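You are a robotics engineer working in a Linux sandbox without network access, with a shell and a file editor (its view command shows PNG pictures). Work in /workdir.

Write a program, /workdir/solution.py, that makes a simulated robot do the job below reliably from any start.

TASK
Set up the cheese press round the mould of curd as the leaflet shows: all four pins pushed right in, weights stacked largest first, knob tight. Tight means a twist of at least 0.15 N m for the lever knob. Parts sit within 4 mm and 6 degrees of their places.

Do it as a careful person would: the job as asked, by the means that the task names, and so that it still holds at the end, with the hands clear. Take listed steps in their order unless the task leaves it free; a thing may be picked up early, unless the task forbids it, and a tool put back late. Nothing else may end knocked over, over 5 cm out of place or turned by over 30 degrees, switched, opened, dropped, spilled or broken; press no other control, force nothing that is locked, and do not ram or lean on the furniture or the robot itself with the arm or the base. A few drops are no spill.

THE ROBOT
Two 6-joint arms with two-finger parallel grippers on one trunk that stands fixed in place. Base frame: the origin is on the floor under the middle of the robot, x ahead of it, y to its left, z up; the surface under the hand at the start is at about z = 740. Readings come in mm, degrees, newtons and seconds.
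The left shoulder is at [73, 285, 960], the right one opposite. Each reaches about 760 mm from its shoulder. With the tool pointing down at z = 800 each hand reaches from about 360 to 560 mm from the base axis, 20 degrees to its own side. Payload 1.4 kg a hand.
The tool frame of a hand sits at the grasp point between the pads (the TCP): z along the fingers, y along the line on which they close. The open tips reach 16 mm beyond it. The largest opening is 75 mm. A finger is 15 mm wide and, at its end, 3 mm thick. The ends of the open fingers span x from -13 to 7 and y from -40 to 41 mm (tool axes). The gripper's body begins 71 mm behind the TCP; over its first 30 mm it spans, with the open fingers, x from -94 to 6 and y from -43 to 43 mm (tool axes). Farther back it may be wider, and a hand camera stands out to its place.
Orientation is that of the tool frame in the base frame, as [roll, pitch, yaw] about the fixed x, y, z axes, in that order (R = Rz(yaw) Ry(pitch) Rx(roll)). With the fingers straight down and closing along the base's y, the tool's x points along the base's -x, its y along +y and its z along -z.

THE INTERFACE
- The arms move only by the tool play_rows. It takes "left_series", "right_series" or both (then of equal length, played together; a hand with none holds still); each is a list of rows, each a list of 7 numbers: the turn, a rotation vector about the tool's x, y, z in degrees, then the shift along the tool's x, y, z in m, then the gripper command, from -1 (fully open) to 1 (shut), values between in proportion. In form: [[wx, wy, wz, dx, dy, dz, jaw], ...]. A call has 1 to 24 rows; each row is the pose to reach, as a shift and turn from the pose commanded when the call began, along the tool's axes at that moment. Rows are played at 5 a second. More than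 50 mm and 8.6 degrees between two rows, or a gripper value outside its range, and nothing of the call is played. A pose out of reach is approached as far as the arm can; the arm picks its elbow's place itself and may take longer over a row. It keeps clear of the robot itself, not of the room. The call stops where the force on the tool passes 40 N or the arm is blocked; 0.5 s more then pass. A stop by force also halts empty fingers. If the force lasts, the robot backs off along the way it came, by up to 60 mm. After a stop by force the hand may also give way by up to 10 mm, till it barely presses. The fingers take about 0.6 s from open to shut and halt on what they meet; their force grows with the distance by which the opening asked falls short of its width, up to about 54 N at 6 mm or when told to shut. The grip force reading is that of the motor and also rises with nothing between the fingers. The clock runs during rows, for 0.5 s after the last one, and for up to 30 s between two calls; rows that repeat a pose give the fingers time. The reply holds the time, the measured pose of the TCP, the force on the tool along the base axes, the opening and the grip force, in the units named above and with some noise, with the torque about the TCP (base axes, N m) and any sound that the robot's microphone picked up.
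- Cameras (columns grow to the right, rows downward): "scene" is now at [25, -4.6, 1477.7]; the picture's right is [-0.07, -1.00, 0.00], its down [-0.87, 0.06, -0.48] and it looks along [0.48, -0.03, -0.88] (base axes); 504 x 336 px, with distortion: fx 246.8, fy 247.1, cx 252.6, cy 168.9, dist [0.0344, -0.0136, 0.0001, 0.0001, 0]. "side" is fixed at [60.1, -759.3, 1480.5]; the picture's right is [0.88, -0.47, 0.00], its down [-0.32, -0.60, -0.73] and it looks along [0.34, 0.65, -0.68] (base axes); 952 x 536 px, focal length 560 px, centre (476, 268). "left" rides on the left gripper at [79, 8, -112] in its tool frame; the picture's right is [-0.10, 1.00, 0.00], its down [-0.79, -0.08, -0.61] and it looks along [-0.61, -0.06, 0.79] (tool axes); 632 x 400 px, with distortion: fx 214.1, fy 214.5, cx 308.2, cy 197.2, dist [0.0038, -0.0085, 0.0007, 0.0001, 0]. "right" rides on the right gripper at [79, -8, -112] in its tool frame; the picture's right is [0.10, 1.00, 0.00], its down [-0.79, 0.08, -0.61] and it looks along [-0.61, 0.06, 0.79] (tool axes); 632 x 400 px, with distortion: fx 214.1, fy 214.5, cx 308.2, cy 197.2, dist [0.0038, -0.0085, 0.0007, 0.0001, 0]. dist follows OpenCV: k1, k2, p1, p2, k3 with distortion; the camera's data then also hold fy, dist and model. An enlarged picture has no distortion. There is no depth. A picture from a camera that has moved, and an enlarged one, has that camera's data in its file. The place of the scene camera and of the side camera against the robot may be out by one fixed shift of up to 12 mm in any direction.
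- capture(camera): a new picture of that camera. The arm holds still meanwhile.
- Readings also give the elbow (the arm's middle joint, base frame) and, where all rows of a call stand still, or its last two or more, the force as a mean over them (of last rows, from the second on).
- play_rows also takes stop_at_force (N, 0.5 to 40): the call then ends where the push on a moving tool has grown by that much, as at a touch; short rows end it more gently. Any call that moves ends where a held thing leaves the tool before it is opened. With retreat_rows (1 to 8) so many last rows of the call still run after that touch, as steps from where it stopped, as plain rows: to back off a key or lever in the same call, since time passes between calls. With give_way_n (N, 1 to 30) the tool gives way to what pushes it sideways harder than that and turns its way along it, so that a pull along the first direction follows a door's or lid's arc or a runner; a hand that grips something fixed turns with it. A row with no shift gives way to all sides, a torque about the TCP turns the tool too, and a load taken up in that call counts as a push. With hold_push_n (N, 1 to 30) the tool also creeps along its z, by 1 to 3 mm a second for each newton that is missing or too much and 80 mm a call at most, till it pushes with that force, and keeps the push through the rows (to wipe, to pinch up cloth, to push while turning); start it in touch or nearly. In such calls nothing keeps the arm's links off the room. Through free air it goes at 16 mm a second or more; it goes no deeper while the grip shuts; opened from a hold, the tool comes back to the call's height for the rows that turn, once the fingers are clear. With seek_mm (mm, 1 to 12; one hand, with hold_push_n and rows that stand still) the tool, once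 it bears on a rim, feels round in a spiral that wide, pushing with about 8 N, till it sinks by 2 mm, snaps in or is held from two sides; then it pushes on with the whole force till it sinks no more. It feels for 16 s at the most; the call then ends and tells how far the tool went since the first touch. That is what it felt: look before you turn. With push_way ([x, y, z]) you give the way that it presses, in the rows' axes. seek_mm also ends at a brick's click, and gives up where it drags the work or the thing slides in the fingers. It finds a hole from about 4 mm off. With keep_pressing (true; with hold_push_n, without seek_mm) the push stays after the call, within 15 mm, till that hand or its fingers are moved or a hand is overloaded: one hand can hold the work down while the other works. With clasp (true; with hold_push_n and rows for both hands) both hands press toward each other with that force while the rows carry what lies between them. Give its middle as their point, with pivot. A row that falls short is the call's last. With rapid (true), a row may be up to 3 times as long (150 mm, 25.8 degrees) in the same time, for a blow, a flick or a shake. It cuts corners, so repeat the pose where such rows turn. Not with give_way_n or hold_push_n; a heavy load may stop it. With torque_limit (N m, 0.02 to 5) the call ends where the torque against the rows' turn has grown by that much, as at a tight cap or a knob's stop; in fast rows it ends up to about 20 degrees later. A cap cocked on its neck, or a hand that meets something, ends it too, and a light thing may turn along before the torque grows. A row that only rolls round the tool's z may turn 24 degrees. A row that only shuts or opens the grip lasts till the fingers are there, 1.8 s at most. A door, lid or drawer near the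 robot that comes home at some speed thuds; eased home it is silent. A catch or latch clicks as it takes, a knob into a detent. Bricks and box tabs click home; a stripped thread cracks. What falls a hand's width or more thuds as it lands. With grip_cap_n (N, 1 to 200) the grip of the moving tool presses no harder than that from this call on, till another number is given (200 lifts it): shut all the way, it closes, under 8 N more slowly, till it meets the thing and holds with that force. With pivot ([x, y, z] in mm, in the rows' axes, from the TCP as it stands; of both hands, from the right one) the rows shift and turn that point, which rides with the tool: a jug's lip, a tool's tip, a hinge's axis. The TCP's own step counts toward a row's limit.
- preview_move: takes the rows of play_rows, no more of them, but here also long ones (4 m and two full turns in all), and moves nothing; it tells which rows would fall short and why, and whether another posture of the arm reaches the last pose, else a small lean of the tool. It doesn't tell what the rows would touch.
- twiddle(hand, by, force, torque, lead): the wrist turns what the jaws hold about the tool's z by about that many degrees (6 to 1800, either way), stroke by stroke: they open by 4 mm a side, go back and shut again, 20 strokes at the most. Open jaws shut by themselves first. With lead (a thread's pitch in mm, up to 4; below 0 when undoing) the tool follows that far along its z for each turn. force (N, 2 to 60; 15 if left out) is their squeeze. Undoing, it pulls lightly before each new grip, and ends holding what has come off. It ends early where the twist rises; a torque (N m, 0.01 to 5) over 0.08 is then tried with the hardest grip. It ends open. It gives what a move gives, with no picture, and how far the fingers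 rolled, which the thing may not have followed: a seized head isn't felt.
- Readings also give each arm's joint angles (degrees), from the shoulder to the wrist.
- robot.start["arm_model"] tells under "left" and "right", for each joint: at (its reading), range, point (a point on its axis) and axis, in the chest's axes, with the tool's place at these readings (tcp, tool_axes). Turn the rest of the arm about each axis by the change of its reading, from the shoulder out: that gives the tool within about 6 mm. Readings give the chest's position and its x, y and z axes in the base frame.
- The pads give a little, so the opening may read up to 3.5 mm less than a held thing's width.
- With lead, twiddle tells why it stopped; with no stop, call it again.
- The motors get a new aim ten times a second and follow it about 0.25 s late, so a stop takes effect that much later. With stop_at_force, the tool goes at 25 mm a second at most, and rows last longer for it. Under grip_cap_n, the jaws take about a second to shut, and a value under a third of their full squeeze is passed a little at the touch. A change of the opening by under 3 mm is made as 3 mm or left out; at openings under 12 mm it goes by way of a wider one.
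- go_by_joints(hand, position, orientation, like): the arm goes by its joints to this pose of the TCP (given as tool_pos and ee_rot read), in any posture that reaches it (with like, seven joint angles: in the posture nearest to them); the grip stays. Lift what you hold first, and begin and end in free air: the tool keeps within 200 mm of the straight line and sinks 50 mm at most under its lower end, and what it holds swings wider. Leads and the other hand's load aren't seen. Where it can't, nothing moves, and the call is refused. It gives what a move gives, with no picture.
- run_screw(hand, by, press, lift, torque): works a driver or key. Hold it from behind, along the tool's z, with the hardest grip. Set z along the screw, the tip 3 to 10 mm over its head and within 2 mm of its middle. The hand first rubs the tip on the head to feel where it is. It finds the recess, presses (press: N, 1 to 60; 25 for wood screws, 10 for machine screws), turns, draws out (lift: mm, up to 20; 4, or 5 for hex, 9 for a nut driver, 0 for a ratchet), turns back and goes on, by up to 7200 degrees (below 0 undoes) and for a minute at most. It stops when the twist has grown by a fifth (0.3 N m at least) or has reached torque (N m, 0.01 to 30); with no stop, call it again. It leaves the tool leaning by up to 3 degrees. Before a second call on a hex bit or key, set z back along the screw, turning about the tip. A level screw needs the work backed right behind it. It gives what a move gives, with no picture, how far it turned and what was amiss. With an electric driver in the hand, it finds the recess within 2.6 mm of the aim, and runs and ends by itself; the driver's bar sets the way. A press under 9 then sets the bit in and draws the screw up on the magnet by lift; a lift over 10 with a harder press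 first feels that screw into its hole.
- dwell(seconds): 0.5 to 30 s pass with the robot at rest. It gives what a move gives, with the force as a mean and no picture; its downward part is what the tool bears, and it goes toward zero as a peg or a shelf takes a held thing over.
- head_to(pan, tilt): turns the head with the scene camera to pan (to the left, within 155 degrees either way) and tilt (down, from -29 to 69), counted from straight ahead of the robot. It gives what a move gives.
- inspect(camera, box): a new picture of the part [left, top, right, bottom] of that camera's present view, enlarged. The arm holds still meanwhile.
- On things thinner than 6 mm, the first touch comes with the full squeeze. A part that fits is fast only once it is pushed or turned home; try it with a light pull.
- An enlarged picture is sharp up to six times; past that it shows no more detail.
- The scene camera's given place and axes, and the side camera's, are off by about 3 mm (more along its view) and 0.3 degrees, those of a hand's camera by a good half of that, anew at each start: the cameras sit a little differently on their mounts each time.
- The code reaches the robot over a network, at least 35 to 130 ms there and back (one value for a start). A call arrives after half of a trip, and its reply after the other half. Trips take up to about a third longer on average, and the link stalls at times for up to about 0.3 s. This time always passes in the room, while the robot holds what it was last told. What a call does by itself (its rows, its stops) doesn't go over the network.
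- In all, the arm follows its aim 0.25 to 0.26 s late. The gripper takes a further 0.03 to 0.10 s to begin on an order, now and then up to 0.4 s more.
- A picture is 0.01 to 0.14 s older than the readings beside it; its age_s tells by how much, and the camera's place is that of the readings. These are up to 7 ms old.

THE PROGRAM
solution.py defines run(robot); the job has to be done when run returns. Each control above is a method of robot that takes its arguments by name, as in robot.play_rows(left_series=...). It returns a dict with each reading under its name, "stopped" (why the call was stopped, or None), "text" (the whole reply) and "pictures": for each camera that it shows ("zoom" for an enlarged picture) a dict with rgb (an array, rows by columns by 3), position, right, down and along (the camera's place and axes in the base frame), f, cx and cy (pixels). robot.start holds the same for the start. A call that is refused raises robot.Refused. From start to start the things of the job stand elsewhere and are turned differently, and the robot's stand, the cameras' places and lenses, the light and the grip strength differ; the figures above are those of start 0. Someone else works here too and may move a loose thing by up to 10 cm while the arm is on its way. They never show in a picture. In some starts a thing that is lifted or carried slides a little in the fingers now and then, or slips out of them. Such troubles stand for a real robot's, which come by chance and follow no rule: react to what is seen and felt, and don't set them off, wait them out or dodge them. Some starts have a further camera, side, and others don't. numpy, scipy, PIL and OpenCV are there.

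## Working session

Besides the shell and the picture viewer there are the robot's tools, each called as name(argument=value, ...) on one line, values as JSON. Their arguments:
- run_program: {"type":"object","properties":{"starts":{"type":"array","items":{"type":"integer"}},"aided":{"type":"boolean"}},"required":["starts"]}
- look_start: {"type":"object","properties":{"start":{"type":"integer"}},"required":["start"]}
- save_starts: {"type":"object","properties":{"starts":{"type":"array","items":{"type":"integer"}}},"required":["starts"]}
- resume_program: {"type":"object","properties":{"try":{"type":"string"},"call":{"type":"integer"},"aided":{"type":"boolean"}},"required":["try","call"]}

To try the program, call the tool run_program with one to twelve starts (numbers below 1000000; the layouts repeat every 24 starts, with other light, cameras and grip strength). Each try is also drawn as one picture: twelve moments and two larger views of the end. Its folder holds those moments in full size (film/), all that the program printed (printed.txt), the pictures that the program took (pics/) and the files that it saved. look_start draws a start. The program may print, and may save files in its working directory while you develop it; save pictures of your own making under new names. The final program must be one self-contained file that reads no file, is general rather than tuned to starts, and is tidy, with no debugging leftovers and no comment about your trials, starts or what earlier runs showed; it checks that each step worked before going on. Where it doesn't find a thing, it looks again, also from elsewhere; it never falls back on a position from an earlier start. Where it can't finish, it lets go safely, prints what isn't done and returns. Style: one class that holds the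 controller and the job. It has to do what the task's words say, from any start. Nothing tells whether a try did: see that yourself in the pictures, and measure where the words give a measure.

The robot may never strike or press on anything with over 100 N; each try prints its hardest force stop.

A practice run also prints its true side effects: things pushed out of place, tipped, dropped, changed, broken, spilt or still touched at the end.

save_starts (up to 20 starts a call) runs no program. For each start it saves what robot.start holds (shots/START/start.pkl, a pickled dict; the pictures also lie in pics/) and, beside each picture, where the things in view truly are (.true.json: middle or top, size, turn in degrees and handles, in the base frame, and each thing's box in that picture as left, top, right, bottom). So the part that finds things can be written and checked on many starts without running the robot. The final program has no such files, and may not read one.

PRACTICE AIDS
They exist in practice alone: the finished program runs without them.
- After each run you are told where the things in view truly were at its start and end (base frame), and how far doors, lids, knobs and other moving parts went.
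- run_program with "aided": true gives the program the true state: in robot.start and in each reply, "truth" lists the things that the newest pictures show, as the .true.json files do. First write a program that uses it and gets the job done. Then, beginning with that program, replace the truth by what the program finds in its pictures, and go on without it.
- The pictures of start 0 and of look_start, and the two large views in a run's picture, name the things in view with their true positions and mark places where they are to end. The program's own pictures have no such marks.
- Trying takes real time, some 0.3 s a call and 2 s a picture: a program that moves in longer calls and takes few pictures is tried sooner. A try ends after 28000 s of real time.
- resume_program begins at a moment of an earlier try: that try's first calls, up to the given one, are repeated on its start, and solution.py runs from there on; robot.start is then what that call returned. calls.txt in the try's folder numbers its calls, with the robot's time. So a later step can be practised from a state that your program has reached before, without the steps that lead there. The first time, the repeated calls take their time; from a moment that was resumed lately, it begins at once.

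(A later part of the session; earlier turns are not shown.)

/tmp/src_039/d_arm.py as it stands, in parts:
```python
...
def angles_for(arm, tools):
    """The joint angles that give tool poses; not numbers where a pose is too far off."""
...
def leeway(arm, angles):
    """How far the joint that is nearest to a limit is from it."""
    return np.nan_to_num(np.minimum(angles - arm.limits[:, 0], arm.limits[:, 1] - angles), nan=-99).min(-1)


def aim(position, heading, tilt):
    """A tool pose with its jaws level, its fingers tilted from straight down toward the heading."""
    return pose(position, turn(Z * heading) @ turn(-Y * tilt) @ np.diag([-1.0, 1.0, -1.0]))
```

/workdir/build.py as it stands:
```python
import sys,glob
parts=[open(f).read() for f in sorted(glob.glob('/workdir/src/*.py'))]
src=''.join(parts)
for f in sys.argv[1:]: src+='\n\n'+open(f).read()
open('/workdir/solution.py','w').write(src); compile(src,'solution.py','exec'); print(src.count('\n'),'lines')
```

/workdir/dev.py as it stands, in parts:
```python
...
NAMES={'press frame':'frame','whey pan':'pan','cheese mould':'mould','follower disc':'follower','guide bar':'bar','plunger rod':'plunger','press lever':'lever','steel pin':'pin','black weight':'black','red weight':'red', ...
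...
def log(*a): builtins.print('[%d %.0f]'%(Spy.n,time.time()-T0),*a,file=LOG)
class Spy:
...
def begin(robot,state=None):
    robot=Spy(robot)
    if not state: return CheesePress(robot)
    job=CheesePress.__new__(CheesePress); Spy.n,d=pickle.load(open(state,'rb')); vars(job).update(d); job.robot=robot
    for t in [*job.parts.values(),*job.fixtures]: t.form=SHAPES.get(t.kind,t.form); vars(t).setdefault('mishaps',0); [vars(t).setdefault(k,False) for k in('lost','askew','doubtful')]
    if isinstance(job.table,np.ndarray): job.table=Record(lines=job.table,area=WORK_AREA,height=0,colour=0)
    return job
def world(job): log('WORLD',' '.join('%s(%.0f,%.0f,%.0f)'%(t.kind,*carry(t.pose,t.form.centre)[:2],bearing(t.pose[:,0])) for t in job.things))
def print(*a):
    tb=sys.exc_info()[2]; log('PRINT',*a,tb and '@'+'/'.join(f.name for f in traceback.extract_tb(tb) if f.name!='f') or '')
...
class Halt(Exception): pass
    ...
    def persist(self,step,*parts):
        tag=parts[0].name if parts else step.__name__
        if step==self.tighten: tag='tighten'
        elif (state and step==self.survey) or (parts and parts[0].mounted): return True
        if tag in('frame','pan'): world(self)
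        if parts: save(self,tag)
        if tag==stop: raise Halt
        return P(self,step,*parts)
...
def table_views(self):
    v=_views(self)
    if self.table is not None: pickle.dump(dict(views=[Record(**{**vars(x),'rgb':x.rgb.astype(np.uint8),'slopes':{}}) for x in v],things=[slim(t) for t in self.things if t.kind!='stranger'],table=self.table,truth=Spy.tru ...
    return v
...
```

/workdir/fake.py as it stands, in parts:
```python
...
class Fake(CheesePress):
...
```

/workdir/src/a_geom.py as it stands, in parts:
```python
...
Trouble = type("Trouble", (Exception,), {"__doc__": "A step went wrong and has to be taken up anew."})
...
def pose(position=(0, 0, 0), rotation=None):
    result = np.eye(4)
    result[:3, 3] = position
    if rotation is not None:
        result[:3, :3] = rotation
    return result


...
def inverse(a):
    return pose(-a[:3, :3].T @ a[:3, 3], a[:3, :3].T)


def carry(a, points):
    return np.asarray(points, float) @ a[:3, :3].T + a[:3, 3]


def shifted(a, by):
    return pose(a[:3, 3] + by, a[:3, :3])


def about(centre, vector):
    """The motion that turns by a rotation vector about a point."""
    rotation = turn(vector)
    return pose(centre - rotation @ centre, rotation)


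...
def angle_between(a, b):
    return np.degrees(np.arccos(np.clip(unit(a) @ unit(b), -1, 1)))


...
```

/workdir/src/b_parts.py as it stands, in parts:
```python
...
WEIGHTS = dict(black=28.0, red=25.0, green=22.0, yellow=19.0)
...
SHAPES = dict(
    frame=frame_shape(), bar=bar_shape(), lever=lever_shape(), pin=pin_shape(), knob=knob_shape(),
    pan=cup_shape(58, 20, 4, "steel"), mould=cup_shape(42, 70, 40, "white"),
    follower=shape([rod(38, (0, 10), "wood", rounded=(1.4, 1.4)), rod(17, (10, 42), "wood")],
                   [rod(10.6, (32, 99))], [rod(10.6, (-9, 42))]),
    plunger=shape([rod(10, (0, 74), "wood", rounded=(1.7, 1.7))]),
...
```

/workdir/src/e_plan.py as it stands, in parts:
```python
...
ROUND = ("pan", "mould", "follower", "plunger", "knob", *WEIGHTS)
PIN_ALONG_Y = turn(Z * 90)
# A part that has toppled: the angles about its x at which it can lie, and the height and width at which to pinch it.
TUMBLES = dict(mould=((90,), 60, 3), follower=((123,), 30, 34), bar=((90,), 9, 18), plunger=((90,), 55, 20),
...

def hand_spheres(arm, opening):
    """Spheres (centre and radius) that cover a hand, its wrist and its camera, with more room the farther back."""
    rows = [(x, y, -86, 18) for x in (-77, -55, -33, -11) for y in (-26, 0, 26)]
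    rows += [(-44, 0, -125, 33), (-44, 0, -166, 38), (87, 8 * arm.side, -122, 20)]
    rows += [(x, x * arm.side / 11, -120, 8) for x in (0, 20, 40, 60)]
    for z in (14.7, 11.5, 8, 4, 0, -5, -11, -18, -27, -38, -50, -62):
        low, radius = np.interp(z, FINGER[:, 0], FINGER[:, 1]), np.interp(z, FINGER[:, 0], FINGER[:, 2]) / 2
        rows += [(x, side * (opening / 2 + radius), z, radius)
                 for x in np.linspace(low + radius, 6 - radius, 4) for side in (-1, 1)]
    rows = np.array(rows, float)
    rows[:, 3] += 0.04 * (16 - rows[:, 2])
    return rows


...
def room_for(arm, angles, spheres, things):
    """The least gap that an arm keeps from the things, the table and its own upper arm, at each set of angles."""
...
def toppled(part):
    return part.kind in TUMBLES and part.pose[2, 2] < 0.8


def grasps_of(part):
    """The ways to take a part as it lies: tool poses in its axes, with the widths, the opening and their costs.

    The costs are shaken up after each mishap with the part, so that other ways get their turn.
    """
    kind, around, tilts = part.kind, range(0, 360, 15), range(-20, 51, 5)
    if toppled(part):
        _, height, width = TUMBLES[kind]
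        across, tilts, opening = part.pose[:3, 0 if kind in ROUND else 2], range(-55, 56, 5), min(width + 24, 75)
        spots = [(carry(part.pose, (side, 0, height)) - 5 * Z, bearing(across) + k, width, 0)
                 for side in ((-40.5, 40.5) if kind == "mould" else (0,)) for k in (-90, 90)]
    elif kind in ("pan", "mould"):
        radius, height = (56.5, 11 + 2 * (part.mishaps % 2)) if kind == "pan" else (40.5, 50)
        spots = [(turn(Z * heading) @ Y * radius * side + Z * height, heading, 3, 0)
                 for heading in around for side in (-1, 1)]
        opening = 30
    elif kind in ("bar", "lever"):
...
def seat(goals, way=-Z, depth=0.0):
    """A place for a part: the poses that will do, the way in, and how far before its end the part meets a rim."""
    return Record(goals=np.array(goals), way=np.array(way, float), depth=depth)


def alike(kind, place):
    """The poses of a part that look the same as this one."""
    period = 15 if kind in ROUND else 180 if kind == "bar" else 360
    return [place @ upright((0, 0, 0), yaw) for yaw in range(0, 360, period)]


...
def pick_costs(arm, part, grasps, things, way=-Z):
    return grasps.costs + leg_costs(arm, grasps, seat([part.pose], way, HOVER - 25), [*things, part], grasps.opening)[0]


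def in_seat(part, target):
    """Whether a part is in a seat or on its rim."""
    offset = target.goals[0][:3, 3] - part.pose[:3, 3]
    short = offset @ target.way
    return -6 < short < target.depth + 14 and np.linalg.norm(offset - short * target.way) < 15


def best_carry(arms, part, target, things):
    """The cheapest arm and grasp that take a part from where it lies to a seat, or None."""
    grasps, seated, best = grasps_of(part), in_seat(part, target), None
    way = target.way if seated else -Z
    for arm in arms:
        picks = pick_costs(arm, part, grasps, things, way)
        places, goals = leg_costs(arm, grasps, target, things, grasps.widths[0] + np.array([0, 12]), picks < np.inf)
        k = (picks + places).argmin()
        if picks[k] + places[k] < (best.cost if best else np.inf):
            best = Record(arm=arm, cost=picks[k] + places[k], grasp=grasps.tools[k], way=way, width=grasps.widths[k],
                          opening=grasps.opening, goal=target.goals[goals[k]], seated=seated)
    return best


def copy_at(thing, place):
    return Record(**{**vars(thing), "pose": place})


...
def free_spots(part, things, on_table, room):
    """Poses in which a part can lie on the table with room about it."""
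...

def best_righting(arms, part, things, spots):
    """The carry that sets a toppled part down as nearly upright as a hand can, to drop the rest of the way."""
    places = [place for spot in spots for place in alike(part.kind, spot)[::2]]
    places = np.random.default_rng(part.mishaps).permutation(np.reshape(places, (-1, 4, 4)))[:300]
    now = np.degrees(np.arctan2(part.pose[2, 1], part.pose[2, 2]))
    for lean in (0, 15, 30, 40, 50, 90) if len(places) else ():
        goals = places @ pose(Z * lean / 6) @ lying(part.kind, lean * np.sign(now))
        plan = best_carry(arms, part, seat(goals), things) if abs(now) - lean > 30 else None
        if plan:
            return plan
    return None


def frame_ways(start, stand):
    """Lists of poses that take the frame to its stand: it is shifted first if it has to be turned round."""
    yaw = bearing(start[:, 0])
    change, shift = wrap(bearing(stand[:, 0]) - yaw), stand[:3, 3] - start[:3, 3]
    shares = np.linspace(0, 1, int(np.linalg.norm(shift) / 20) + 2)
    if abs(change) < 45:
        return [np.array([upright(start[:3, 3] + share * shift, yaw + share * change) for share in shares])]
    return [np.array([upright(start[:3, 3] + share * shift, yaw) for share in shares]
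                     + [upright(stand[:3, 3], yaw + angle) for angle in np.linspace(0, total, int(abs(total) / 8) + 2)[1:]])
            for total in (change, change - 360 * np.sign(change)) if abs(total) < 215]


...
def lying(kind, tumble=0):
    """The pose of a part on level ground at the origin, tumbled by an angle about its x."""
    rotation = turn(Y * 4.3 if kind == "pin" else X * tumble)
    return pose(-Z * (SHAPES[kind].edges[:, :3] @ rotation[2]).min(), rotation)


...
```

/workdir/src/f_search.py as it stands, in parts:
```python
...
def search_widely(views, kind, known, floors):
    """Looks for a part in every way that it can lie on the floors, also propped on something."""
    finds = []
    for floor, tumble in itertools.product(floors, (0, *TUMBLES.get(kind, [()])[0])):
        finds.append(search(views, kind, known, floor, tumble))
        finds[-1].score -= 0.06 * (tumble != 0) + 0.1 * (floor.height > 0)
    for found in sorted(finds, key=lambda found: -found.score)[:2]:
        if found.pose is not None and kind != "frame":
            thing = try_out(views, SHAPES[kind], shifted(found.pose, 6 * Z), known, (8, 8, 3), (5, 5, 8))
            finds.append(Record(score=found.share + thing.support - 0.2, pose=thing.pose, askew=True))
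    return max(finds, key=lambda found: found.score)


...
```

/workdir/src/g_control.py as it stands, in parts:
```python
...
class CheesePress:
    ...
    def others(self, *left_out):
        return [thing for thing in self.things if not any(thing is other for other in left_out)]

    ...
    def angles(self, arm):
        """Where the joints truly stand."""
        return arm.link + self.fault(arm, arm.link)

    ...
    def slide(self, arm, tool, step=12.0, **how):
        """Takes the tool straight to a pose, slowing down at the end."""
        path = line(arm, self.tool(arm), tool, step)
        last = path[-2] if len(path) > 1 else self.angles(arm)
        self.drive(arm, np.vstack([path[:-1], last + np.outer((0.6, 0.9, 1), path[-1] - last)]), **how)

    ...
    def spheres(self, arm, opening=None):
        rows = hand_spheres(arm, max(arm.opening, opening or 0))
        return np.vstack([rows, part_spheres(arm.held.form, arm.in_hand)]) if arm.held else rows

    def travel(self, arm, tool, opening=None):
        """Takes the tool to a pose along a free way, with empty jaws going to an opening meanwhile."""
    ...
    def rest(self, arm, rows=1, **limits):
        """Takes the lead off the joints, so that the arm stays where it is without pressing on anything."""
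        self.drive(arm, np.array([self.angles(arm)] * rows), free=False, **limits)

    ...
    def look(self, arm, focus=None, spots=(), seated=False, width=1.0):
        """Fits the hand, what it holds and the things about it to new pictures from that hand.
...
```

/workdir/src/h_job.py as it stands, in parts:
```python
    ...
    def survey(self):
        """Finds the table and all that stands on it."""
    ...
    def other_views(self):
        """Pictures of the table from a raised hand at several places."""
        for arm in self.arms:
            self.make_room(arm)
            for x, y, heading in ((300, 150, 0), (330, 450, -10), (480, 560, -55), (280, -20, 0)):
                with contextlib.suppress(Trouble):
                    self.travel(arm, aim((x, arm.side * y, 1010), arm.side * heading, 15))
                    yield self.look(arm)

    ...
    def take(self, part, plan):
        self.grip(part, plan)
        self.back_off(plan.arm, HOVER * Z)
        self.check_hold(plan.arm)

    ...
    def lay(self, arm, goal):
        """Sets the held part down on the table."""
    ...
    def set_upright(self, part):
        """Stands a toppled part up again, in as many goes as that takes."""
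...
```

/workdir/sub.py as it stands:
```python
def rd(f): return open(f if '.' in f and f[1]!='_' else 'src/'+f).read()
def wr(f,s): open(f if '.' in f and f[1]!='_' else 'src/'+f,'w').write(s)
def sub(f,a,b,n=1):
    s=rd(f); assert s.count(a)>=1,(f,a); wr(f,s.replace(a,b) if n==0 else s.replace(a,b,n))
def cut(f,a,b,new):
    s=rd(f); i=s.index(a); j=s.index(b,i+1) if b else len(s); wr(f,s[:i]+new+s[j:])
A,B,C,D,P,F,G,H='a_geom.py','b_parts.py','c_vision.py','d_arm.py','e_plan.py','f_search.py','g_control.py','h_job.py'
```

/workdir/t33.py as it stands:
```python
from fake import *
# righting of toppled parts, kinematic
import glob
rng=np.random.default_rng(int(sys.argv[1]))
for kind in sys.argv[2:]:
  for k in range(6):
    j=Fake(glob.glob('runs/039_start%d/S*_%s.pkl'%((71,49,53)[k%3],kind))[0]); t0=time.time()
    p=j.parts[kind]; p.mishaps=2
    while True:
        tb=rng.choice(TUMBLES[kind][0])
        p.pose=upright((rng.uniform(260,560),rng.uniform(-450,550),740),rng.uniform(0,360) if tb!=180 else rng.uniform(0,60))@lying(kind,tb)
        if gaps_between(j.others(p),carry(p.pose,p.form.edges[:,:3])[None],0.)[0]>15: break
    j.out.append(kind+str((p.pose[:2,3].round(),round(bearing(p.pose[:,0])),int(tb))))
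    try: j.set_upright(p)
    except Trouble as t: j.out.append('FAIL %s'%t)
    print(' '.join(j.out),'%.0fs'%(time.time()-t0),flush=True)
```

```bash
cd /workdir; cat > /tmp/p3.py <<'E'
from sub import *
cut(P,'# A part that has toppled','\n\ndef hand_spheres','''# For a part that has toppled: the angles about its x at which it can lie, the height and width at which to pinch it,
# and the lean from which it drops back on its underside.
TUMBLES = {kind: Record(angles=angles, height=height, width=width, lean=lean) for kind, angles, height, width, lean in [
    ("mould", [90], 60, 3, 30), ("follower", [123], 30, 34, 45), ("bar", [90], 9, 18, 45), ("plunger", [90], 55, 20, 0),
    ("lever", [90, -90], 10, 20, 30), ("knob", [80, 180], 21, 32, 0),
    *[(name, [90], 6, 2 * radius, 45) for name, radius in WEIGHTS.items()]]}
''')
sub(P,'        _, height, width = TUMBLES[kind]\n','        height, width = TUMBLES[kind].height, TUMBLES[kind].width\n')
sub(F,'(0, *TUMBLES.get(kind, [()])[0])','[0] + (TUMBLES[kind].angles if kind in TUMBLES else [])')
cut(P,'def best_righting(','def frame_ways','''def best_righting(arms, part, things, spots, direct=False):
    """The carry that sets a toppled part upright or nearly so, or else lays it where the next carry can."""
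    places = [place for spot in spots for place in alike(part.kind, spot)[::2]]
    places = np.random.default_rng(part.mishaps).permutation(np.reshape(places, (-1, 4, 4)))[:300]
    tumble, sign = TUMBLES[part.kind], 1 if part.kind in ROUND else np.sign(part.pose[2, 1])
    for lean in range(0, tumble.lean + 1, 15):
        plan = best_carry(arms, part, seat(places @ pose(Z * lean / 6) @ lying(part.kind, sign * lean)), things)
        if plan:
            return plan
    for goal in () if direct else places[:60] @ lying(part.kind, sign * tumble.angles[0]):
        plan = best_carry(arms, part, seat([goal]), things)
        if plan and plan.cost < 6 and best_righting(arms, copy_at(part, goal), things, spots, True):
            return plan
    return None


''')
sub(P,'''    way = target.way if seated else -Z
''','''    ways = (part.pose @ grasps.tools)[:, :3, 2]
    ways = ways if toppled(part) else np.broadcast_to(target.way if seated else -Z, ways.shape)
''')
sub(P,'picks = pick_costs(arm, part, grasps, things, way)','picks = pick_costs(arm, part, grasps, things, ways)')
sub(P,'grasp=grasps.tools[k], way=way, width=grasps.widths[k],','grasp=grasps.tools[k], way=ways[k], width=grasps.widths[k],')
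sub(P,'''    grasps, seated, best = grasps_of(part), in_seat(part, target), None''','''    grasps, seated, best = grasps_of(part), in_seat(part, target) and not toppled(part), None''')
sub('t33.py','TUMBLES[kind][0]','TUMBLES[kind].angles')
E
python /tmp/p3.py; export OMP_NUM_THREADS=1; (python t33.py 0 knob plunger follower > o1.txt 2>&1 &  python t33.py 1 mould lever > o2.txt 2>&1; wait); cat o1.txt o2.txt | sed 's/array//' | cut -c1-200
python - <<'E'
from fake import *
j=Fake('0'); arm=j.arms[0]
for x,y,z,h,t in itertools.product((450,520),(480,),(950,1000),(-25,-45,-65),(10,25)):
    print((x,y,z,h,t),round(float(leeway(arm,angles_for(arm,aim((x, y, z), h, t))))),end='; ')
E
```

```text
knob(([ 341., -409.]), 1, 180) FAIL the knob can't be stood up 3s
knob(([504., 463.]), 36, 180) FAIL the knob can't be stood up 3s
knob(([423., 485.]), 49, 180) FAIL the knob can't be stood up 3s
knob(([261., 407.]), 2, 180) FAIL the knob can't be stood up 4s
knob(([313., 413.]), 32, 180) FAIL the knob can't be stood up 3s
knob(([461., 197.]), -138, 80) knob:L35/1.8 >(300,240,-30) lean0 0s
plunger(([375., 547.]), -7, 90) plun:L35/2.3 >(360,450,29) lean0 0s
plunger(([466., 200.]), -112, 90) plun:L35/2.0 >(300,300,0) lean0 0s
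plunger(([527., 484.]), 129, 90) plun:L25/2.5 >(360,390,0) lean90 plun:L25/1.9 >(330,300,0) lean0 1s
plunger(([ 523., -391.]), 121, 90) plun:R35/1.6 >(330,90,-149) lean90 plun:L25/2.1 >(270,510,59) lean0 1s
plunger(([ 329., -398.]), 146, 90) plun:R-25/2.9 >(570,-600,59) lean0 0s
plunger(([350., 222.]), 72, 90) plun:L15/1.6 >(360,390,0) lean90 plun:L25/1.9 >(330,300,0) lean0 1s
follower(([546.,  50.]), 153, 123) FAIL the follower can't be stood up 2s
follower(([446., 545.]), -18, 123) foll:L55/3.2 >(300,360,0) lean15 0s
follower(([480., 261.]), -24, 123) foll:L-5/5.9 >(450,540,0) lean122 foll:L35/1.9 >(300,270,180) lean0 1s
follower(([ 550., -435.]), -49, 123) foll:R50/3.6 >(270,-270,-149) lean15 0s
follower(([554., 507.]), 54, 123) FAIL the follower can't be stood up 2s
follower(([552., 440.]), -64, 123) foll:L45/2.1 >(300,270,180) lean30 0s
mould(([ 343., -289.]), -11, 90) moul:R-40/4.8 >(510,60,119) lean0 0s
mould(([493., 163.]), -30, 90) FAIL the mould can't be stood up 3s
mould(([279., 191.]), -53, 90) FAIL the mould can't be stood up 3s
mould(([ 317., -368.]), -52, 90) moul:R-40/4.9 >(600,-150,119) lean0 0s
mould(([518., 427.]), 170, 90) FAIL the mould can't be stood up 2s
mould(([ 342., -443.]), -128, 90) FAIL the mould can't be stood up 2s
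lever(([ 437., -426.]), -118, 90) leve:R15/1.6 >(540,-300,119) lean30 1s
lever(([508., 436.]), -122, 90) leve:L15/1.5 >(570,510,150) lean30 1s
lever(([334., 319.]), 76, -90) leve:L15/1.5 >(570,540,-29) lean30 1s
lever(([ 379., -444.]), 94, -90) leve:R25/1.5 >(600,-240,-120) lean30 1s
lever(([478., 204.]), 155, -90) leve:L25/1.4 >(600,390,-120) lean30 1s
lever(([489., 248.]), 46, -90) leve:L15/1.5 >(570,540,-29) lean30 1s
(450, 480, 950, -25, 10) 13; (450, 480, 950, -25, 25) 29; (450, 480, 950, -45, 10) 10; (450, 480, 950, -45, 25) 17; (450, 480, 950, -65, 10) 7; (450, 480, 950, -65, 25) 4; (450, 480, 1000, -25, 10) -1; (450, 480, 1000, -25, 25) 17; (450, 480, 1000, -45, 10) -4; (450, 480, 1000, -45, 25) 5; (450, 480, 1000, -65, 10) -8; (450, 480, 1000, -65, 25) -10; (520, 480, 950, -25, 10) -99; (520, 480, 950, -25, 25) 20; (520, 480, 950, -45, 10) -99; (520, 480, 950, -45, 25) 5; (520, 480, 950, -65, 10) -99; (520, 480, 950, -65, 25) -99; (520, 480, 1000, -25, 10) -99; (520, 480, 1000, -25, 25) -3; (520, 480, 1000, -45, 10) -99; (520, 480, 1000, -45, 25) -99; (520, 480, 1000, -65, 10) -99; (520, 480, 1000, -65, 25) -99; 
```

```bash
cd /workdir; cat > /tmp/p4.py <<'E'
from sub import *
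sub(P,'''    for goal in () if direct else places[:60] @ lying(part.kind, sign * tumble.angles[0]):''','''    lean = max(tumble.angles[0], angle_between(part.pose[:3, 2], Z) - 75)
    for goal in () if direct else places[:60] @ lying(part.kind, sign * lean):''')
sub(P,'plan.cost < 6 and','plan.cost < 8 and')
sub(H,'''((300, 150, 0), (330, 450, -10), (480, 560, -55), (280, -20, 0))''','''((300, 150, 0), (330, 450, -10), (450, 480, -35), (280, -20, 0))''')
sub(H,'aim((x, arm.side * y, 1010), arm.side * heading, 15)','aim((x, arm.side * y, 1000), arm.side * heading, 20)')
E
python /tmp/p4.py; export OMP_NUM_THREADS=1; python t33.py 0 knob | sed 's/array//' | cut -c1-200
cat > d8.py <<'E'
def run(robot):
    job=begin(robot); job.survey(); world(job)
    rng=np.random.default_rng(int(abs(job.parts['frame'].pose[1,3])*1000))
    names=['pin0','pin3','knob','plunger','follower','mould','pan','bar','lever','black','red','green','yellow','knob','lever']
    for name in list(dict.fromkeys(rng.permutation(names)))[:6]:
        part=job.parts[name]; todo=[1]
        def step(part):
            job.set_upright(part)
            spots=free_spots(part,job.others(part),job.on_table,32)
            spots=spots[(np.abs(spots[:,1,3]-job.parts['frame'].pose[1,3])<480)&(spots[:,0,3]>300)]
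            spots=spots[rng.permutation(len(spots))[:8]]
            plan=best_carry(job.arms,part,seat([g for s in spots for g in alike(part.kind,s)[::3]]),job.others(part))
            if not plan: raise Trouble('no plan')
            job.take(part,plan); arm=plan.arm
            if todo:
                todo.pop(); base=rng.random()<0.35 and part.form.radius<60
                for k in range(200):
                    h=rng.uniform(40,220); goal=shifted(plan.goal,h*Z)
                    if base and k<150: goal[:2,3]=carry(job.parts['frame'].pose,(rng.uniform(100,140),rng.uniform(-45,45),0))[:2]; goal[2,3]+=30
                    tool=goal@inverse(arm.in_hand); t=rng.uniform(-45,45)
                    tool=about(tool[:3,3],t*(tool[:3,0] if part.kind in('bar','lever') else tool[:3,1])*(part.kind!='mould'))@tool
                    q=angles_for(arm,tool)
                    if leeway(arm,q)>10 and room_for(arm,q[None],job.spheres(arm),job.others(part))[0]>25: break
                job.travel(arm,tool); log('DROP',name,'h %.0f tilt %.0f base %d'%(h,t,base),carry(part.pose,part.form.centre))
                if part.kind in('pan','mould'): job.rest(arm,8,grip_cap_n=1)
                held=arm.held; arm.held=None; arm.jaw=1-min(arm.width+10,75)/37.5
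                job.slide(arm,shifted(tool,(*rng.normal(size=2)*10,15)),free=False,grip_cap_n=200); arm.jaw=1; arm.held=held; job.rest(arm,5)
            job.lay(arm,plan.goal); job.look(arm,part); log('LAID',name,'%.2f'%part.support,[(t['centre'],t['tilt']) for t in Spy.truth if NAMES[t['name']]==part.kind][:4])
        try:
            ok=job.persist(step,part); log('RESULT',name,ok)
            if not ok:
                job.persist(job.stand_clear)
                if part.lost: part.lost=False; part.pose=None
        except Exception: log(traceback.format_exc()); break
    job.persist(job.stand_clear); job.table_views()
ATTEMPTS=4
_sw=search_widely
def search_widely(views,kind,known,floors):
    r=_sw(views,kind,known,floors)
    pickle.dump(dict(views=[Record(**{k:v for k,v in {**vars(x),'rgb':x.rgb.astype(np.uint8),'slopes':{}}.items() if k!='shares'}) for x in views],kind=kind,known=[Record(kind=getattr(t,'kind','hand'),pose=t.pose,form=t.form if getattr(t,'kind','hand') in('hand','stranger') else None) for t in known],floors=floors,truth=Spy.truth),open('W%04d.pkl'%Spy.n,'wb'))
    log('  searched',kind,len(views),'%.2f'%r.score,r.pose is not None and (carry(r.pose,SHAPES[kind].centre),round(angle_between(r.pose[:3,2],Z))),getattr(r,'askew',None))
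    return r
E
python build.py dev.py d8.py
```

```text
knob(([ 341., -409.]), 1, 180) FAIL the knob can't be stood up 17s
knob(([504., 463.]), 36, 180) FAIL the knob can't be stood up 3s
knob(([423., 485.]), 49, 180) FAIL the knob can't be stood up 10s
knob(([261., 407.]), 2, 180) FAIL the knob can't be stood up 18s
knob(([313., 413.]), 32, 180) FAIL the knob can't be stood up 17s
knob(([461., 197.]), -138, 80) knob:L35/1.8 >(300,240,-30) lean0 0s
2204 lines
```

run_program(starts=[0,2,4,5,7,8,9,11,12,13], aided=true)

```text
start 0: the program ran to its end; ended at 608 s after 298 calls; force stops 0; side effects: none; picture: runs/040_start0/film.png
truly, at the start (base frame, mm): press frame middle [471.0, -17.0, 850.0], turned -89.0 degrees; whey pan middle [515.0, 291.0, 750.0], turned -121.0 degrees; cheese mould middle [308.0, 165.0, 775.0], turned 63.0 degrees; follower disc middle [348.0, 341.0, 761.0], turned 83.0 degrees; guide bar middle [337.0, -82.0, 749.0], turned -93.0 degrees; plunger rod middle [274.0, 372.0, 777.0], turned -44.0 degrees; press lever middle [236.0, -82.0, 781.0], turned -100.0 degrees; steel pin middle [281.0, -327.0, 749.0], turned -88.0 degrees; steel pin middle [283.0, -369.0, 749.0], turned -88.0 degrees; steel pin middle [285.0, -410.0, 749.0], turned -88.0 degrees; steel pin middle [286.0, -452.0, 749.0], turned -88.0 degrees; black weight middle [399.0, -308.0, 746.0], turned -76.0 degrees; red weight middle [552.0, -390.0, 746.0], turned -73.0 degrees; green weight middle [561.0, -304.0, 746.0], turned -122.0 degrees; yellow weight middle [394.0, -385.0, 746.0], turned -98.0 degrees; lever knob middle [381.0, -446.0, 754.0], turned -92.0 degrees
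truly, at the end (base frame, mm): press frame middle [471.0, -17.0, 850.0], turned -89.0 degrees; whey pan middle [516.0, 270.0, 750.0], turned -162.0 degrees; cheese mould middle [308.0, 165.0, 775.0], turned 63.0 degrees; follower disc middle [348.0, 341.0, 761.0], turned 83.0 degrees; guide bar middle [337.0, -82.0, 749.0], turned -93.0 degrees; plunger rod middle [394.0, 243.0, 777.0], turned 119.0 degrees; press lever middle [545.0, 418.0, 781.0], turned 0.0 degrees; steel pin middle [282.0, -324.0, 749.0], turned -88.0 degrees; steel pin middle [283.0, -367.0, 749.0], turned -88.0 degrees; steel pin middle [285.0, -408.0, 749.0], turned -88.0 degrees; steel pin middle [479.0, -140.0, 776.0], turned -89.0 degrees; black weight middle [488.0, -447.0, 746.0], turned -75.0 degrees; red weight middle [552.0, -390.0, 746.0], turned -73.0 degrees; green weight middle [515.0, -269.0, 746.0], turned -124.0 degrees; yellow weight middle [394.0, -385.0, 746.0], turned -98.0 degrees; lever knob middle [381.0, -446.0, 754.0], turned -92.0 degrees

start 2: the program ran to its end; ended at 665 s after 303 calls; force stops 0; side effects: none; picture: runs/040_start2/film.png
truly, at the start (base frame, mm): press frame middle [556.0, -8.0, 850.0], turned -102.0 degrees; whey pan middle [342.0, 382.0, 750.0], turned 170.0 degrees; cheese mould middle [391.0, 150.0, 775.0], turned 93.0 degrees; follower disc middle [541.0, 296.0, 761.0], turned 158.0 degrees; guide bar middle [389.0, -38.0, 749.0], turned -94.0 degrees; plunger rod middle [385.0, 269.0, 777.0], turned 77.0 degrees; press lever middle [294.0, -63.0, 781.0], turned -83.0 degrees; steel pin middle [321.0, -317.0, 749.0], turned -101.0 degrees; steel pin middle [312.0, -358.0, 749.0], turned -101.0 degrees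; steel pin middle [305.0, -398.0, 749.0], turned -101.0 degrees; steel pin middle [297.0, -439.0, 749.0], turned -101.0 degrees; black weight middle [442.0, -324.0, 746.0], turned -74.0 degrees; red weight middle [518.0, -361.0, 746.0], turned -86.0 degrees; green weight middle [549.0, -256.0, 746.0], turned -118.0 degrees; yellow weight middle [466.0, -432.0, 746.0], turned -124.0 degrees; lever knob middle [588.0, -592.0, 754.0], turned -17.0 degrees
truly, at the end (base frame, mm): press frame middle [556.0, -8.0, 850.0], turned -102.0 degrees; whey pan middle [342.0, 382.0, 750.0], turned 170.0 degrees; cheese mould middle [440.0, -7.0, 786.0], turned 111.0 degrees; follower disc middle [580.0, 344.0, 761.0], turned 161.0 degrees; guide bar middle [388.0, -40.0, 749.0], turned -94.0 degrees; plunger rod middle [460.0, 297.0, 777.0], turned 165.0 degrees; press lever middle [637.0, 545.0, 756.0], turned -33.0 degrees; steel pin middle [614.0, -486.0, 746.0], turned -119.0 degrees; steel pin middle [313.0, -356.0, 749.0], turned -101.0 degrees; steel pin middle [305.0, -397.0, 749.0], turned -101.0 degrees; steel pin middle [492.0, -121.0, 776.0], turned -150.0 degrees; black weight middle [442.0, -324.0, 746.0], turned -74.0 degrees; red weight middle [518.0, -361.0, 746.0], turned -86.0 degrees; green weight middle [549.0, -256.0, 746.0], turned -118.0 degrees; yellow weight middle [466.0, -432.0, 746.0], turned -124.0 degrees; lever knob middle [638.0, -421.0, 754.0], turned -178.0 degrees

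start 4: the program ran to its end; ended at 564 s after 257 calls; force stops 0; side effects: none; picture: runs/040_start4/film.png
truly, at the start (base frame, mm): press frame middle [540.0, -98.0, 850.0], turned -89.0 degrees; whey pan middle [540.0, 158.0, 750.0], turned -62.0 degrees; cheese mould middle [386.0, 228.0, 775.0], turned -121.0 degrees; follower disc middle [616.0, 310.0, 761.0], turned 24.0 degrees; guide bar middle [396.0, -35.0, 749.0], turned -91.0 degrees; plunger rod middle [378.0, 363.0, 777.0], turned 77.0 degrees; press lever middle [310.0, -56.0, 781.0], turned -90.0 degrees; steel pin middle [372.0, -307.0, 749.0], turned -90.0 degrees; steel pin middle [372.0, -349.0, 749.0], turned -90.0 degrees; steel pin middle [372.0, -389.0, 749.0], turned -90.0 degrees; steel pin middle [372.0, -431.0, 749.0], turned -90.0 degrees; black weight middle [463.0, -360.0, 746.0], turned -84.0 degrees; red weight middle [673.0, -430.0, 746.0], turned -151.0 degrees; green weight middle [566.0, -417.0, 746.0], turned -95.0 degrees; yellow weight middle [541.0, -491.0, 746.0], turned -92.0 degrees; lever knob middle [663.0, -503.0, 754.0], turned -129.0 degrees
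truly, at the end (base frame, mm): press frame middle [540.0, -98.0, 850.0], turned -89.0 degrees; whey pan middle [509.0, 149.0, 750.0], turned -61.0 degrees; cheese mould middle [386.0, 228.0, 775.0], turned -121.0 degrees; follower disc middle [478.0, 330.0, 761.0], turned 69.0 degrees; guide bar middle [390.0, -30.0, 749.0], turned -90.0 degrees; plunger rod middle [378.0, 363.0, 777.0], turned 77.0 degrees; press lever middle [570.0, -638.0, 781.0], turned -149.0 degrees; steel pin middle [373.0, -304.0, 749.0], turned -90.0 degrees; steel pin middle [372.0, -347.0, 749.0], turned -90.0 degrees; steel pin middle [372.0, -389.0, 749.0], turned -90.0 degrees; steel pin middle [610.0, -227.0, 775.0], turned -88.0 degrees; black weight middle [463.0, -360.0, 746.0], turned -84.0 degrees; red weight middle [450.0, -508.0, 746.0], turned -150.0 degrees; green weight middle [566.0, -417.0, 746.0], turned -95.0 degrees; yellow weight middle [541.0, -491.0, 746.0], turned -92.0 degrees; lever knob middle [663.0, -503.0, 754.0], turned -129.0 degrees

start 5: the program ran to its end; ended at 612 s after 287 calls; force stops 0; side effects: cheese mould was dropped, not set down; cheese weight red was dropped, not set down; cheese weight black was dropped, not set down; picture: runs/040_start5/film.png
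truly, at the start (base frame, mm): press frame middle [510.0, -20.0, 850.0], turned -90.0 degrees; whey pan middle [544.0, 220.0, 750.0], turned -1.0 degrees; cheese mould middle [355.0, 270.0, 775.0], turned -67.0 degrees; follower disc middle [523.0, 423.0, 761.0], turned 15.0 degrees; guide bar middle [359.0, -41.0, 749.0], turned -87.0 degrees; plunger rod middle [438.0, 360.0, 777.0], turned -101.0 degrees; press lever middle [286.0, -68.0, 781.0], turned -93.0 degrees; steel pin middle [373.0, -235.0, 749.0], turned -96.0 degrees; steel pin middle [369.0, -277.0, 749.0], turned -96.0 degrees; steel pin middle [365.0, -317.0, 749.0], turned -96.0 degrees; steel pin middle [361.0, -359.0, 749.0], turned -96.0 degrees; black weight middle [552.0, -231.0, 746.0], turned -87.0 degrees; red weight middle [732.0, -263.0, 746.0], turned -146.0 degrees; green weight middle [707.0, -178.0, 746.0], turned 32.0 degrees; yellow weight middle [471.0, -261.0, 746.0], turned -174.0 degrees; lever knob middle [574.0, -431.0, 754.0], turned 31.0 degrees
truly, at the end (base frame, mm): press frame middle [510.0, -20.0, 850.0], turned -90.0 degrees; whey pan middle [544.0, 220.0, 750.0], turned -1.0 degrees; cheese mould middle [401.0, 271.0, 775.0], turned -69.0 degrees; follower disc middle [524.0, 417.0, 761.0], turned 15.0 degrees; guide bar middle [359.0, -41.0, 749.0], turned -87.0 degrees; plunger rod middle [438.0, 360.0, 777.0], turned -101.0 degrees; press lever middle [382.0, 440.0, 781.0], turned -121.0 degrees; steel pin middle [611.0, -370.0, 775.0], turned -55.0 degrees; steel pin middle [369.0, -277.0, 749.0], turned -96.0 degrees; steel pin middle [365.0, -318.0, 749.0], turned -96.0 degrees; steel pin middle [361.0, -359.0, 749.0], turned -96.0 degrees; black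 weight middle [503.0, -148.0, 776.0], turned -130.0 degrees; red weight middle [537.0, -121.0, 783.0], turned -140.0 degrees; green weight middle [707.0, -178.0, 746.0], turned 32.0 degrees; yellow weight middle [471.0, -261.0, 746.0], turned -174.0 degrees; lever knob middle [486.0, -418.0, 754.0], turned 44.0 degrees

start 7: the program ran to its end; ended at 472 s after 210 calls; force stops 0; side effects: none; picture: runs/040_start7/film.png
truly, at the start (base frame, mm): press frame middle [484.0, 235.0, 850.0], turned -90.0 degrees; whey pan middle [618.0, 490.0, 750.0], turned -6.0 degrees; cheese mould middle [358.0, 507.0, 775.0], turned 5.0 degrees; follower disc middle [445.0, 633.0, 761.0], turned -11.0 degrees; guide bar middle [353.0, 221.0, 749.0], turned -88.0 degrees; plunger rod middle [371.0, 423.0, 777.0], turned -168.0 degrees; press lever middle [236.0, 273.0, 781.0], turned -93.0 degrees; steel pin middle [295.0, -2.0, 749.0], turned -82.0 degrees; steel pin middle [301.0, -44.0, 749.0], turned -82.0 degrees; steel pin middle [307.0, -84.0, 749.0], turned -82.0 degrees; steel pin middle [313.0, -126.0, 749.0], turned -82.0 degrees; black weight middle [395.0, 27.0, 746.0], turned -86.0 degrees; red weight middle [551.0, -142.0, 746.0], turned 95.0 degrees; green weight middle [501.0, 29.0, 746.0], turned 57.0 degrees; yellow weight middle [466.0, -140.0, 746.0], turned -107.0 degrees; lever knob middle [573.0, -216.0, 754.0], turned 82.0 degrees
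truly, at the end (base frame, mm): press frame middle [484.0, 235.0, 850.0], turned -90.0 degrees; whey pan middle [565.0, 504.0, 750.0], turned -5.0 degrees; cheese mould middle [279.0, 182.0, 785.0], turned -37.0 degrees; follower disc middle [445.0, 633.0, 761.0], turned -11.0 degrees; guide bar middle [339.0, 260.0, 749.0], turned 89.0 degrees; plunger rod middle [382.0, 386.0, 750.0], turned -165.0 degrees; press lever middle [236.0, 273.0, 781.0], turned -93.0 degrees; steel pin middle [295.0, -2.0, 749.0], turned -82.0 degrees; steel pin middle [301.0, -44.0, 749.0], turned -82.0 degrees; steel pin middle [307.0, -84.0, 749.0], turned -82.0 degrees; steel pin middle [313.0, -126.0, 749.0], turned -82.0 degrees; black weight middle [395.0, 27.0, 746.0], turned -86.0 degrees; red weight middle [551.0, -142.0, 746.0], turned 95.0 degrees; green weight middle [501.0, 29.0, 746.0], turned 57.0 degrees; yellow weight middle [449.0, -182.0, 746.0], turned 163.0 degrees; lever knob middle [483.0, -205.0, 754.0], turned 79.0 degrees

start 8: the program ran to its end; ended at 604 s after 281 calls; force stops 0; side effects: none; picture: runs/040_start8/film.png
truly, at the start (base frame, mm): press frame middle [510.0, 180.0, 850.0], turned -90.0 degrees; whey pan middle [656.0, 453.0, 750.0], turned -22.0 degrees; cheese mould middle [476.0, 517.0, 775.0], turned -92.0 degrees; follower disc middle [346.0, 614.0, 761.0], turned -38.0 degrees; guide bar middle [369.0, 254.0, 749.0], turned -86.0 degrees; plunger rod middle [470.0, 406.0, 777.0], turned -125.0 degrees; press lever middle [291.0, 281.0, 781.0], turned -87.0 degrees; steel pin middle [298.0, -29.0, 749.0], turned -89.0 degrees; steel pin middle [299.0, -71.0, 749.0], turned -89.0 degrees; steel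 pin middle [299.0, -111.0, 749.0], turned -89.0 degrees; steel pin middle [300.0, -153.0, 749.0], turned -89.0 degrees; black weight middle [442.0, -70.0, 746.0], turned -93.0 degrees; red weight middle [652.0, -201.0, 746.0], turned -33.0 degrees; green weight middle [584.0, -37.0, 746.0], turned 105.0 degrees; yellow weight middle [547.0, -106.0, 746.0], turned -158.0 degrees; lever knob middle [562.0, -233.0, 754.0], turned -59.0 degrees
truly, at the end (base frame, mm): press frame middle [510.0, 180.0, 850.0], turned -90.0 degrees; whey pan middle [656.0, 453.0, 750.0], turned -22.0 degrees; cheese mould middle [481.0, 426.0, 775.0], turned -92.0 degrees; follower disc middle [360.0, 547.0, 761.0], turned -38.0 degrees; guide bar middle [369.0, 254.0, 749.0], turned -86.0 degrees; plunger rod middle [415.0, 327.0, 758.0], turned 171.0 degrees; press lever middle [291.0, 281.0, 781.0], turned -87.0 degrees; steel pin middle [298.0, -29.0, 749.0], turned -89.0 degrees; steel pin middle [299.0, -71.0, 749.0], turned -89.0 degrees; steel pin middle [299.0, -111.0, 749.0], turned -89.0 degrees; steel pin middle [300.0, -153.0, 749.0], turned -89.0 degrees; black weight middle [442.0, -70.0, 746.0], turned -93.0 degrees; red weight middle [512.0, -258.0, 746.0], turned 14.0 degrees; green weight middle [482.0, -142.0, 746.0], turned 61.0 degrees; yellow weight middle [547.0, -106.0, 746.0], turned -158.0 degrees; lever knob middle [321.0, -243.0, 754.0], turned -175.0 degrees

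start 9: the program ran to its end; ended at 543 s after 244 calls; force stops 0; side effects: cheese weight black was dropped, not set down; cheese guide was dropped, not set down; cheese lever was dropped, not set down; cheese weight red was dropped, not set down; picture: runs/040_start9/film.png
truly, at the start (base frame, mm): press frame middle [492.0, -40.0, 850.0], turned -96.0 degrees; whey pan middle [521.0, 284.0, 750.0], turned -11.0 degrees; cheese mould middle [301.0, 206.0, 775.0], turned -103.0 degrees; follower disc middle [479.0, 436.0, 761.0], turned 97.0 degrees; guide bar middle [350.0, -26.0, 749.0], turned -95.0 degrees; plunger rod middle [220.0, 319.0, 777.0], turned -75.0 degrees; press lever middle [251.0, -40.0, 781.0], turned -91.0 degrees; steel pin middle [254.0, -321.0, 749.0], turned -89.0 degrees; steel pin middle [255.0, -363.0, 749.0], turned -89.0 degrees; steel pin middle [255.0, -404.0, 749.0], turned -89.0 degrees; steel pin middle [256.0, -446.0, 749.0], turned -89.0 degrees; black weight middle [439.0, -261.0, 746.0], turned -178.0 degrees; red weight middle [521.0, -379.0, 746.0], turned 10.0 degrees; green weight middle [543.0, -299.0, 746.0], turned 7.0 degrees; yellow weight middle [391.0, -440.0, 746.0], turned -82.0 degrees; lever knob middle [594.0, -510.0, 754.0], turned 92.0 degrees
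truly, at the end (base frame, mm):

start 11: the program ran to its end; ended at 480 s after 211 calls; force stops 0; side effects: none; picture: runs/040_start11/film.png
truly, at the start (base frame, mm): press frame middle [474.0, 136.0, 850.0], turned -93.0 degrees; whey pan middle [533.0, 383.0, 750.0], turned 92.0 degrees; cheese mould middle [347.0, 392.0, 775.0], turned -95.0 degrees; follower disc middle [335.0, 559.0, 761.0], turned 81.0 degrees; guide bar middle [336.0, 187.0, 749.0], turned -86.0 degrees; plunger rod middle [435.0, 353.0, 777.0], turned 114.0 degrees; press lever middle [244.0, 269.0, 781.0], turned -87.0 degrees; steel pin middle [265.0, -125.0, 749.0], turned -75.0 degrees; steel pin middle [276.0, -165.0, 749.0], turned -75.0 degrees; steel pin middle [287.0, -205.0, 749.0], turned -75.0 degrees; steel pin middle [298.0, -245.0, 749.0], turned -75.0 degrees; black weight middle [336.0, -6.0, 746.0], turned 57.0 degrees; red weight middle [667.0, -179.0, 746.0], turned 141.0 degrees; green weight middle [576.0, -92.0, 746.0], turned 122.0 degrees; yellow weight middle [485.0, -232.0, 746.0], turned 118.0 degrees; lever knob middle [589.0, -306.0, 754.0], turned -82.0 degrees
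truly, at the end (base frame, mm): press frame middle [474.0, 136.0, 850.0], turned -93.0 degrees; whey pan middle [533.0, 383.0, 750.0], turned 92.0 degrees; cheese mould middle [454.0, 512.0, 775.0], turned -145.0 degrees; follower disc middle [335.0, 559.0, 761.0], turned 81.0 degrees; guide bar middle [516.0, -324.0, 749.0], turned -150.0 degrees; plunger rod middle [435.0, 353.0, 777.0], turned 114.0 degrees; press lever middle [603.0, 634.0, 781.0], turned -90.0 degrees; steel pin middle [266.0, -124.0, 749.0], turned -74.0 degrees; steel pin middle [276.0, -164.0, 749.0], turned -75.0 degrees; steel pin middle [287.0, -204.0, 749.0], turned -75.0 degrees; steel pin middle [450.0, 9.0, 776.0], turned -150.0 degrees; black weight middle [336.0, -6.0, 746.0], turned 57.0 degrees; red weight middle [667.0, -179.0, 746.0], turned 141.0 degrees; green weight middle [576.0, -92.0, 746.0], turned 122.0 degrees; yellow weight middle [485.0, -232.0, 746.0], turned 118.0 degrees; lever knob middle [213.0, -139.0, 754.0], turned -85.0 degrees

start 12: the program ran to its end; ended at 809 s after 341 calls; force stops 0; side effects: none; picture: runs/040_start12/film.png
truly, at the start (base frame, mm): press frame middle [505.0, -86.0, 850.0], turned -89.0 degrees; whey pan middle [591.0, 196.0, 750.0], turned 123.0 degrees; cheese mould middle [286.0, 202.0, 775.0], turned 124.0 degrees; follower disc middle [457.0, 341.0, 761.0], turned 8.0 degrees; guide bar middle [333.0, -110.0, 749.0], turned -84.0 degrees; plunger rod middle [392.0, 260.0, 777.0], turned -126.0 degrees; press lever middle [242.0, -91.0, 781.0], turned -94.0 degrees; steel pin middle [245.0, -345.0, 749.0], turned -89.0 degrees; steel pin middle [246.0, -387.0, 749.0], turned -89.0 degrees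; steel pin middle [247.0, -428.0, 749.0], turned -89.0 degrees; steel pin middle [248.0, -470.0, 749.0], turned -89.0 degrees; black weight middle [341.0, -355.0, 746.0], turned -84.0 degrees; red weight middle [535.0, -495.0, 746.0], turned 146.0 degrees; green weight middle [587.0, -351.0, 746.0], turned -59.0 degrees; yellow weight middle [497.0, -328.0, 746.0], turned -110.0 degrees; lever knob middle [412.0, -444.0, 754.0], turned 137.0 degrees
truly, at the end (base frame, mm): press frame middle [505.0, -86.0, 850.0], turned -89.0 degrees; whey pan middle [591.0, 196.0, 750.0], turned 123.0 degrees; cheese mould middle [455.0, 172.0, 775.0], turned 167.0 degrees; follower disc middle [457.0, 341.0, 761.0], turned 8.0 degrees; guide bar middle [333.0, -110.0, 749.0], turned -84.0 degrees; plunger rod middle [392.0, 260.0, 777.0], turned -126.0 degrees; press lever middle [580.0, 382.0, 781.0], turned -30.0 degrees; steel pin middle [465.0, -427.0, 746.0], turned -31.0 degrees; steel pin middle [247.0, -384.0, 749.0], turned -89.0 degrees; steel pin middle [247.0, -426.0, 749.0], turned -89.0 degrees; steel pin middle [627.0, -112.0, 746.0], turned -138.0 degrees; black weight middle [341.0, -355.0, 746.0], turned -84.0 degrees; red weight middle [510.0, -516.0, 746.0], turned 152.0 degrees; green weight middle [587.0, -351.0, 746.0], turned -59.0 degrees; yellow weight middle [497.0, -328.0, 746.0], turned -110.0 degrees; lever knob middle [527.0, -451.0, 755.0], turned -125.0 degrees

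start 13: the program ran to its end; ended at 621 s after 284 calls; force stops 0; side effects: none; picture: runs/040_start13/film.png
truly, at the start (base frame, mm): press frame middle [510.0, -20.0, 850.0], turned -90.0 degrees; whey pan middle [529.0, 246.0, 750.0], turned -159.0 degrees; cheese mould middle [391.0, 261.0, 775.0], turned -81.0 degrees; follower disc middle [399.0, 440.0, 761.0], turned 52.0 degrees; guide bar middle [355.0, -60.0, 749.0], turned 92.0 degrees; plunger rod middle [635.0, 215.0, 777.0], turned -143.0 degrees; press lever middle [289.0, 287.0, 781.0], turned 88.0 degrees; steel pin middle [308.0, -290.0, 749.0], turned -96.0 degrees; steel pin middle [304.0, -332.0, 749.0], turned -96.0 degrees; steel pin middle [300.0, -373.0, 749.0], turned -96.0 degrees; steel pin middle [296.0, -414.0, 749.0], turned -96.0 degrees; black weight middle [465.0, -271.0, 746.0], turned -89.0 degrees; red weight middle [627.0, -352.0, 746.0], turned -162.0 degrees; green weight middle [546.0, -280.0, 746.0], turned 124.0 degrees; yellow weight middle [505.0, -366.0, 746.0], turned 23.0 degrees; lever knob middle [437.0, -468.0, 754.0], turned -111.0 degrees
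truly, at the end (base frame, mm):
```

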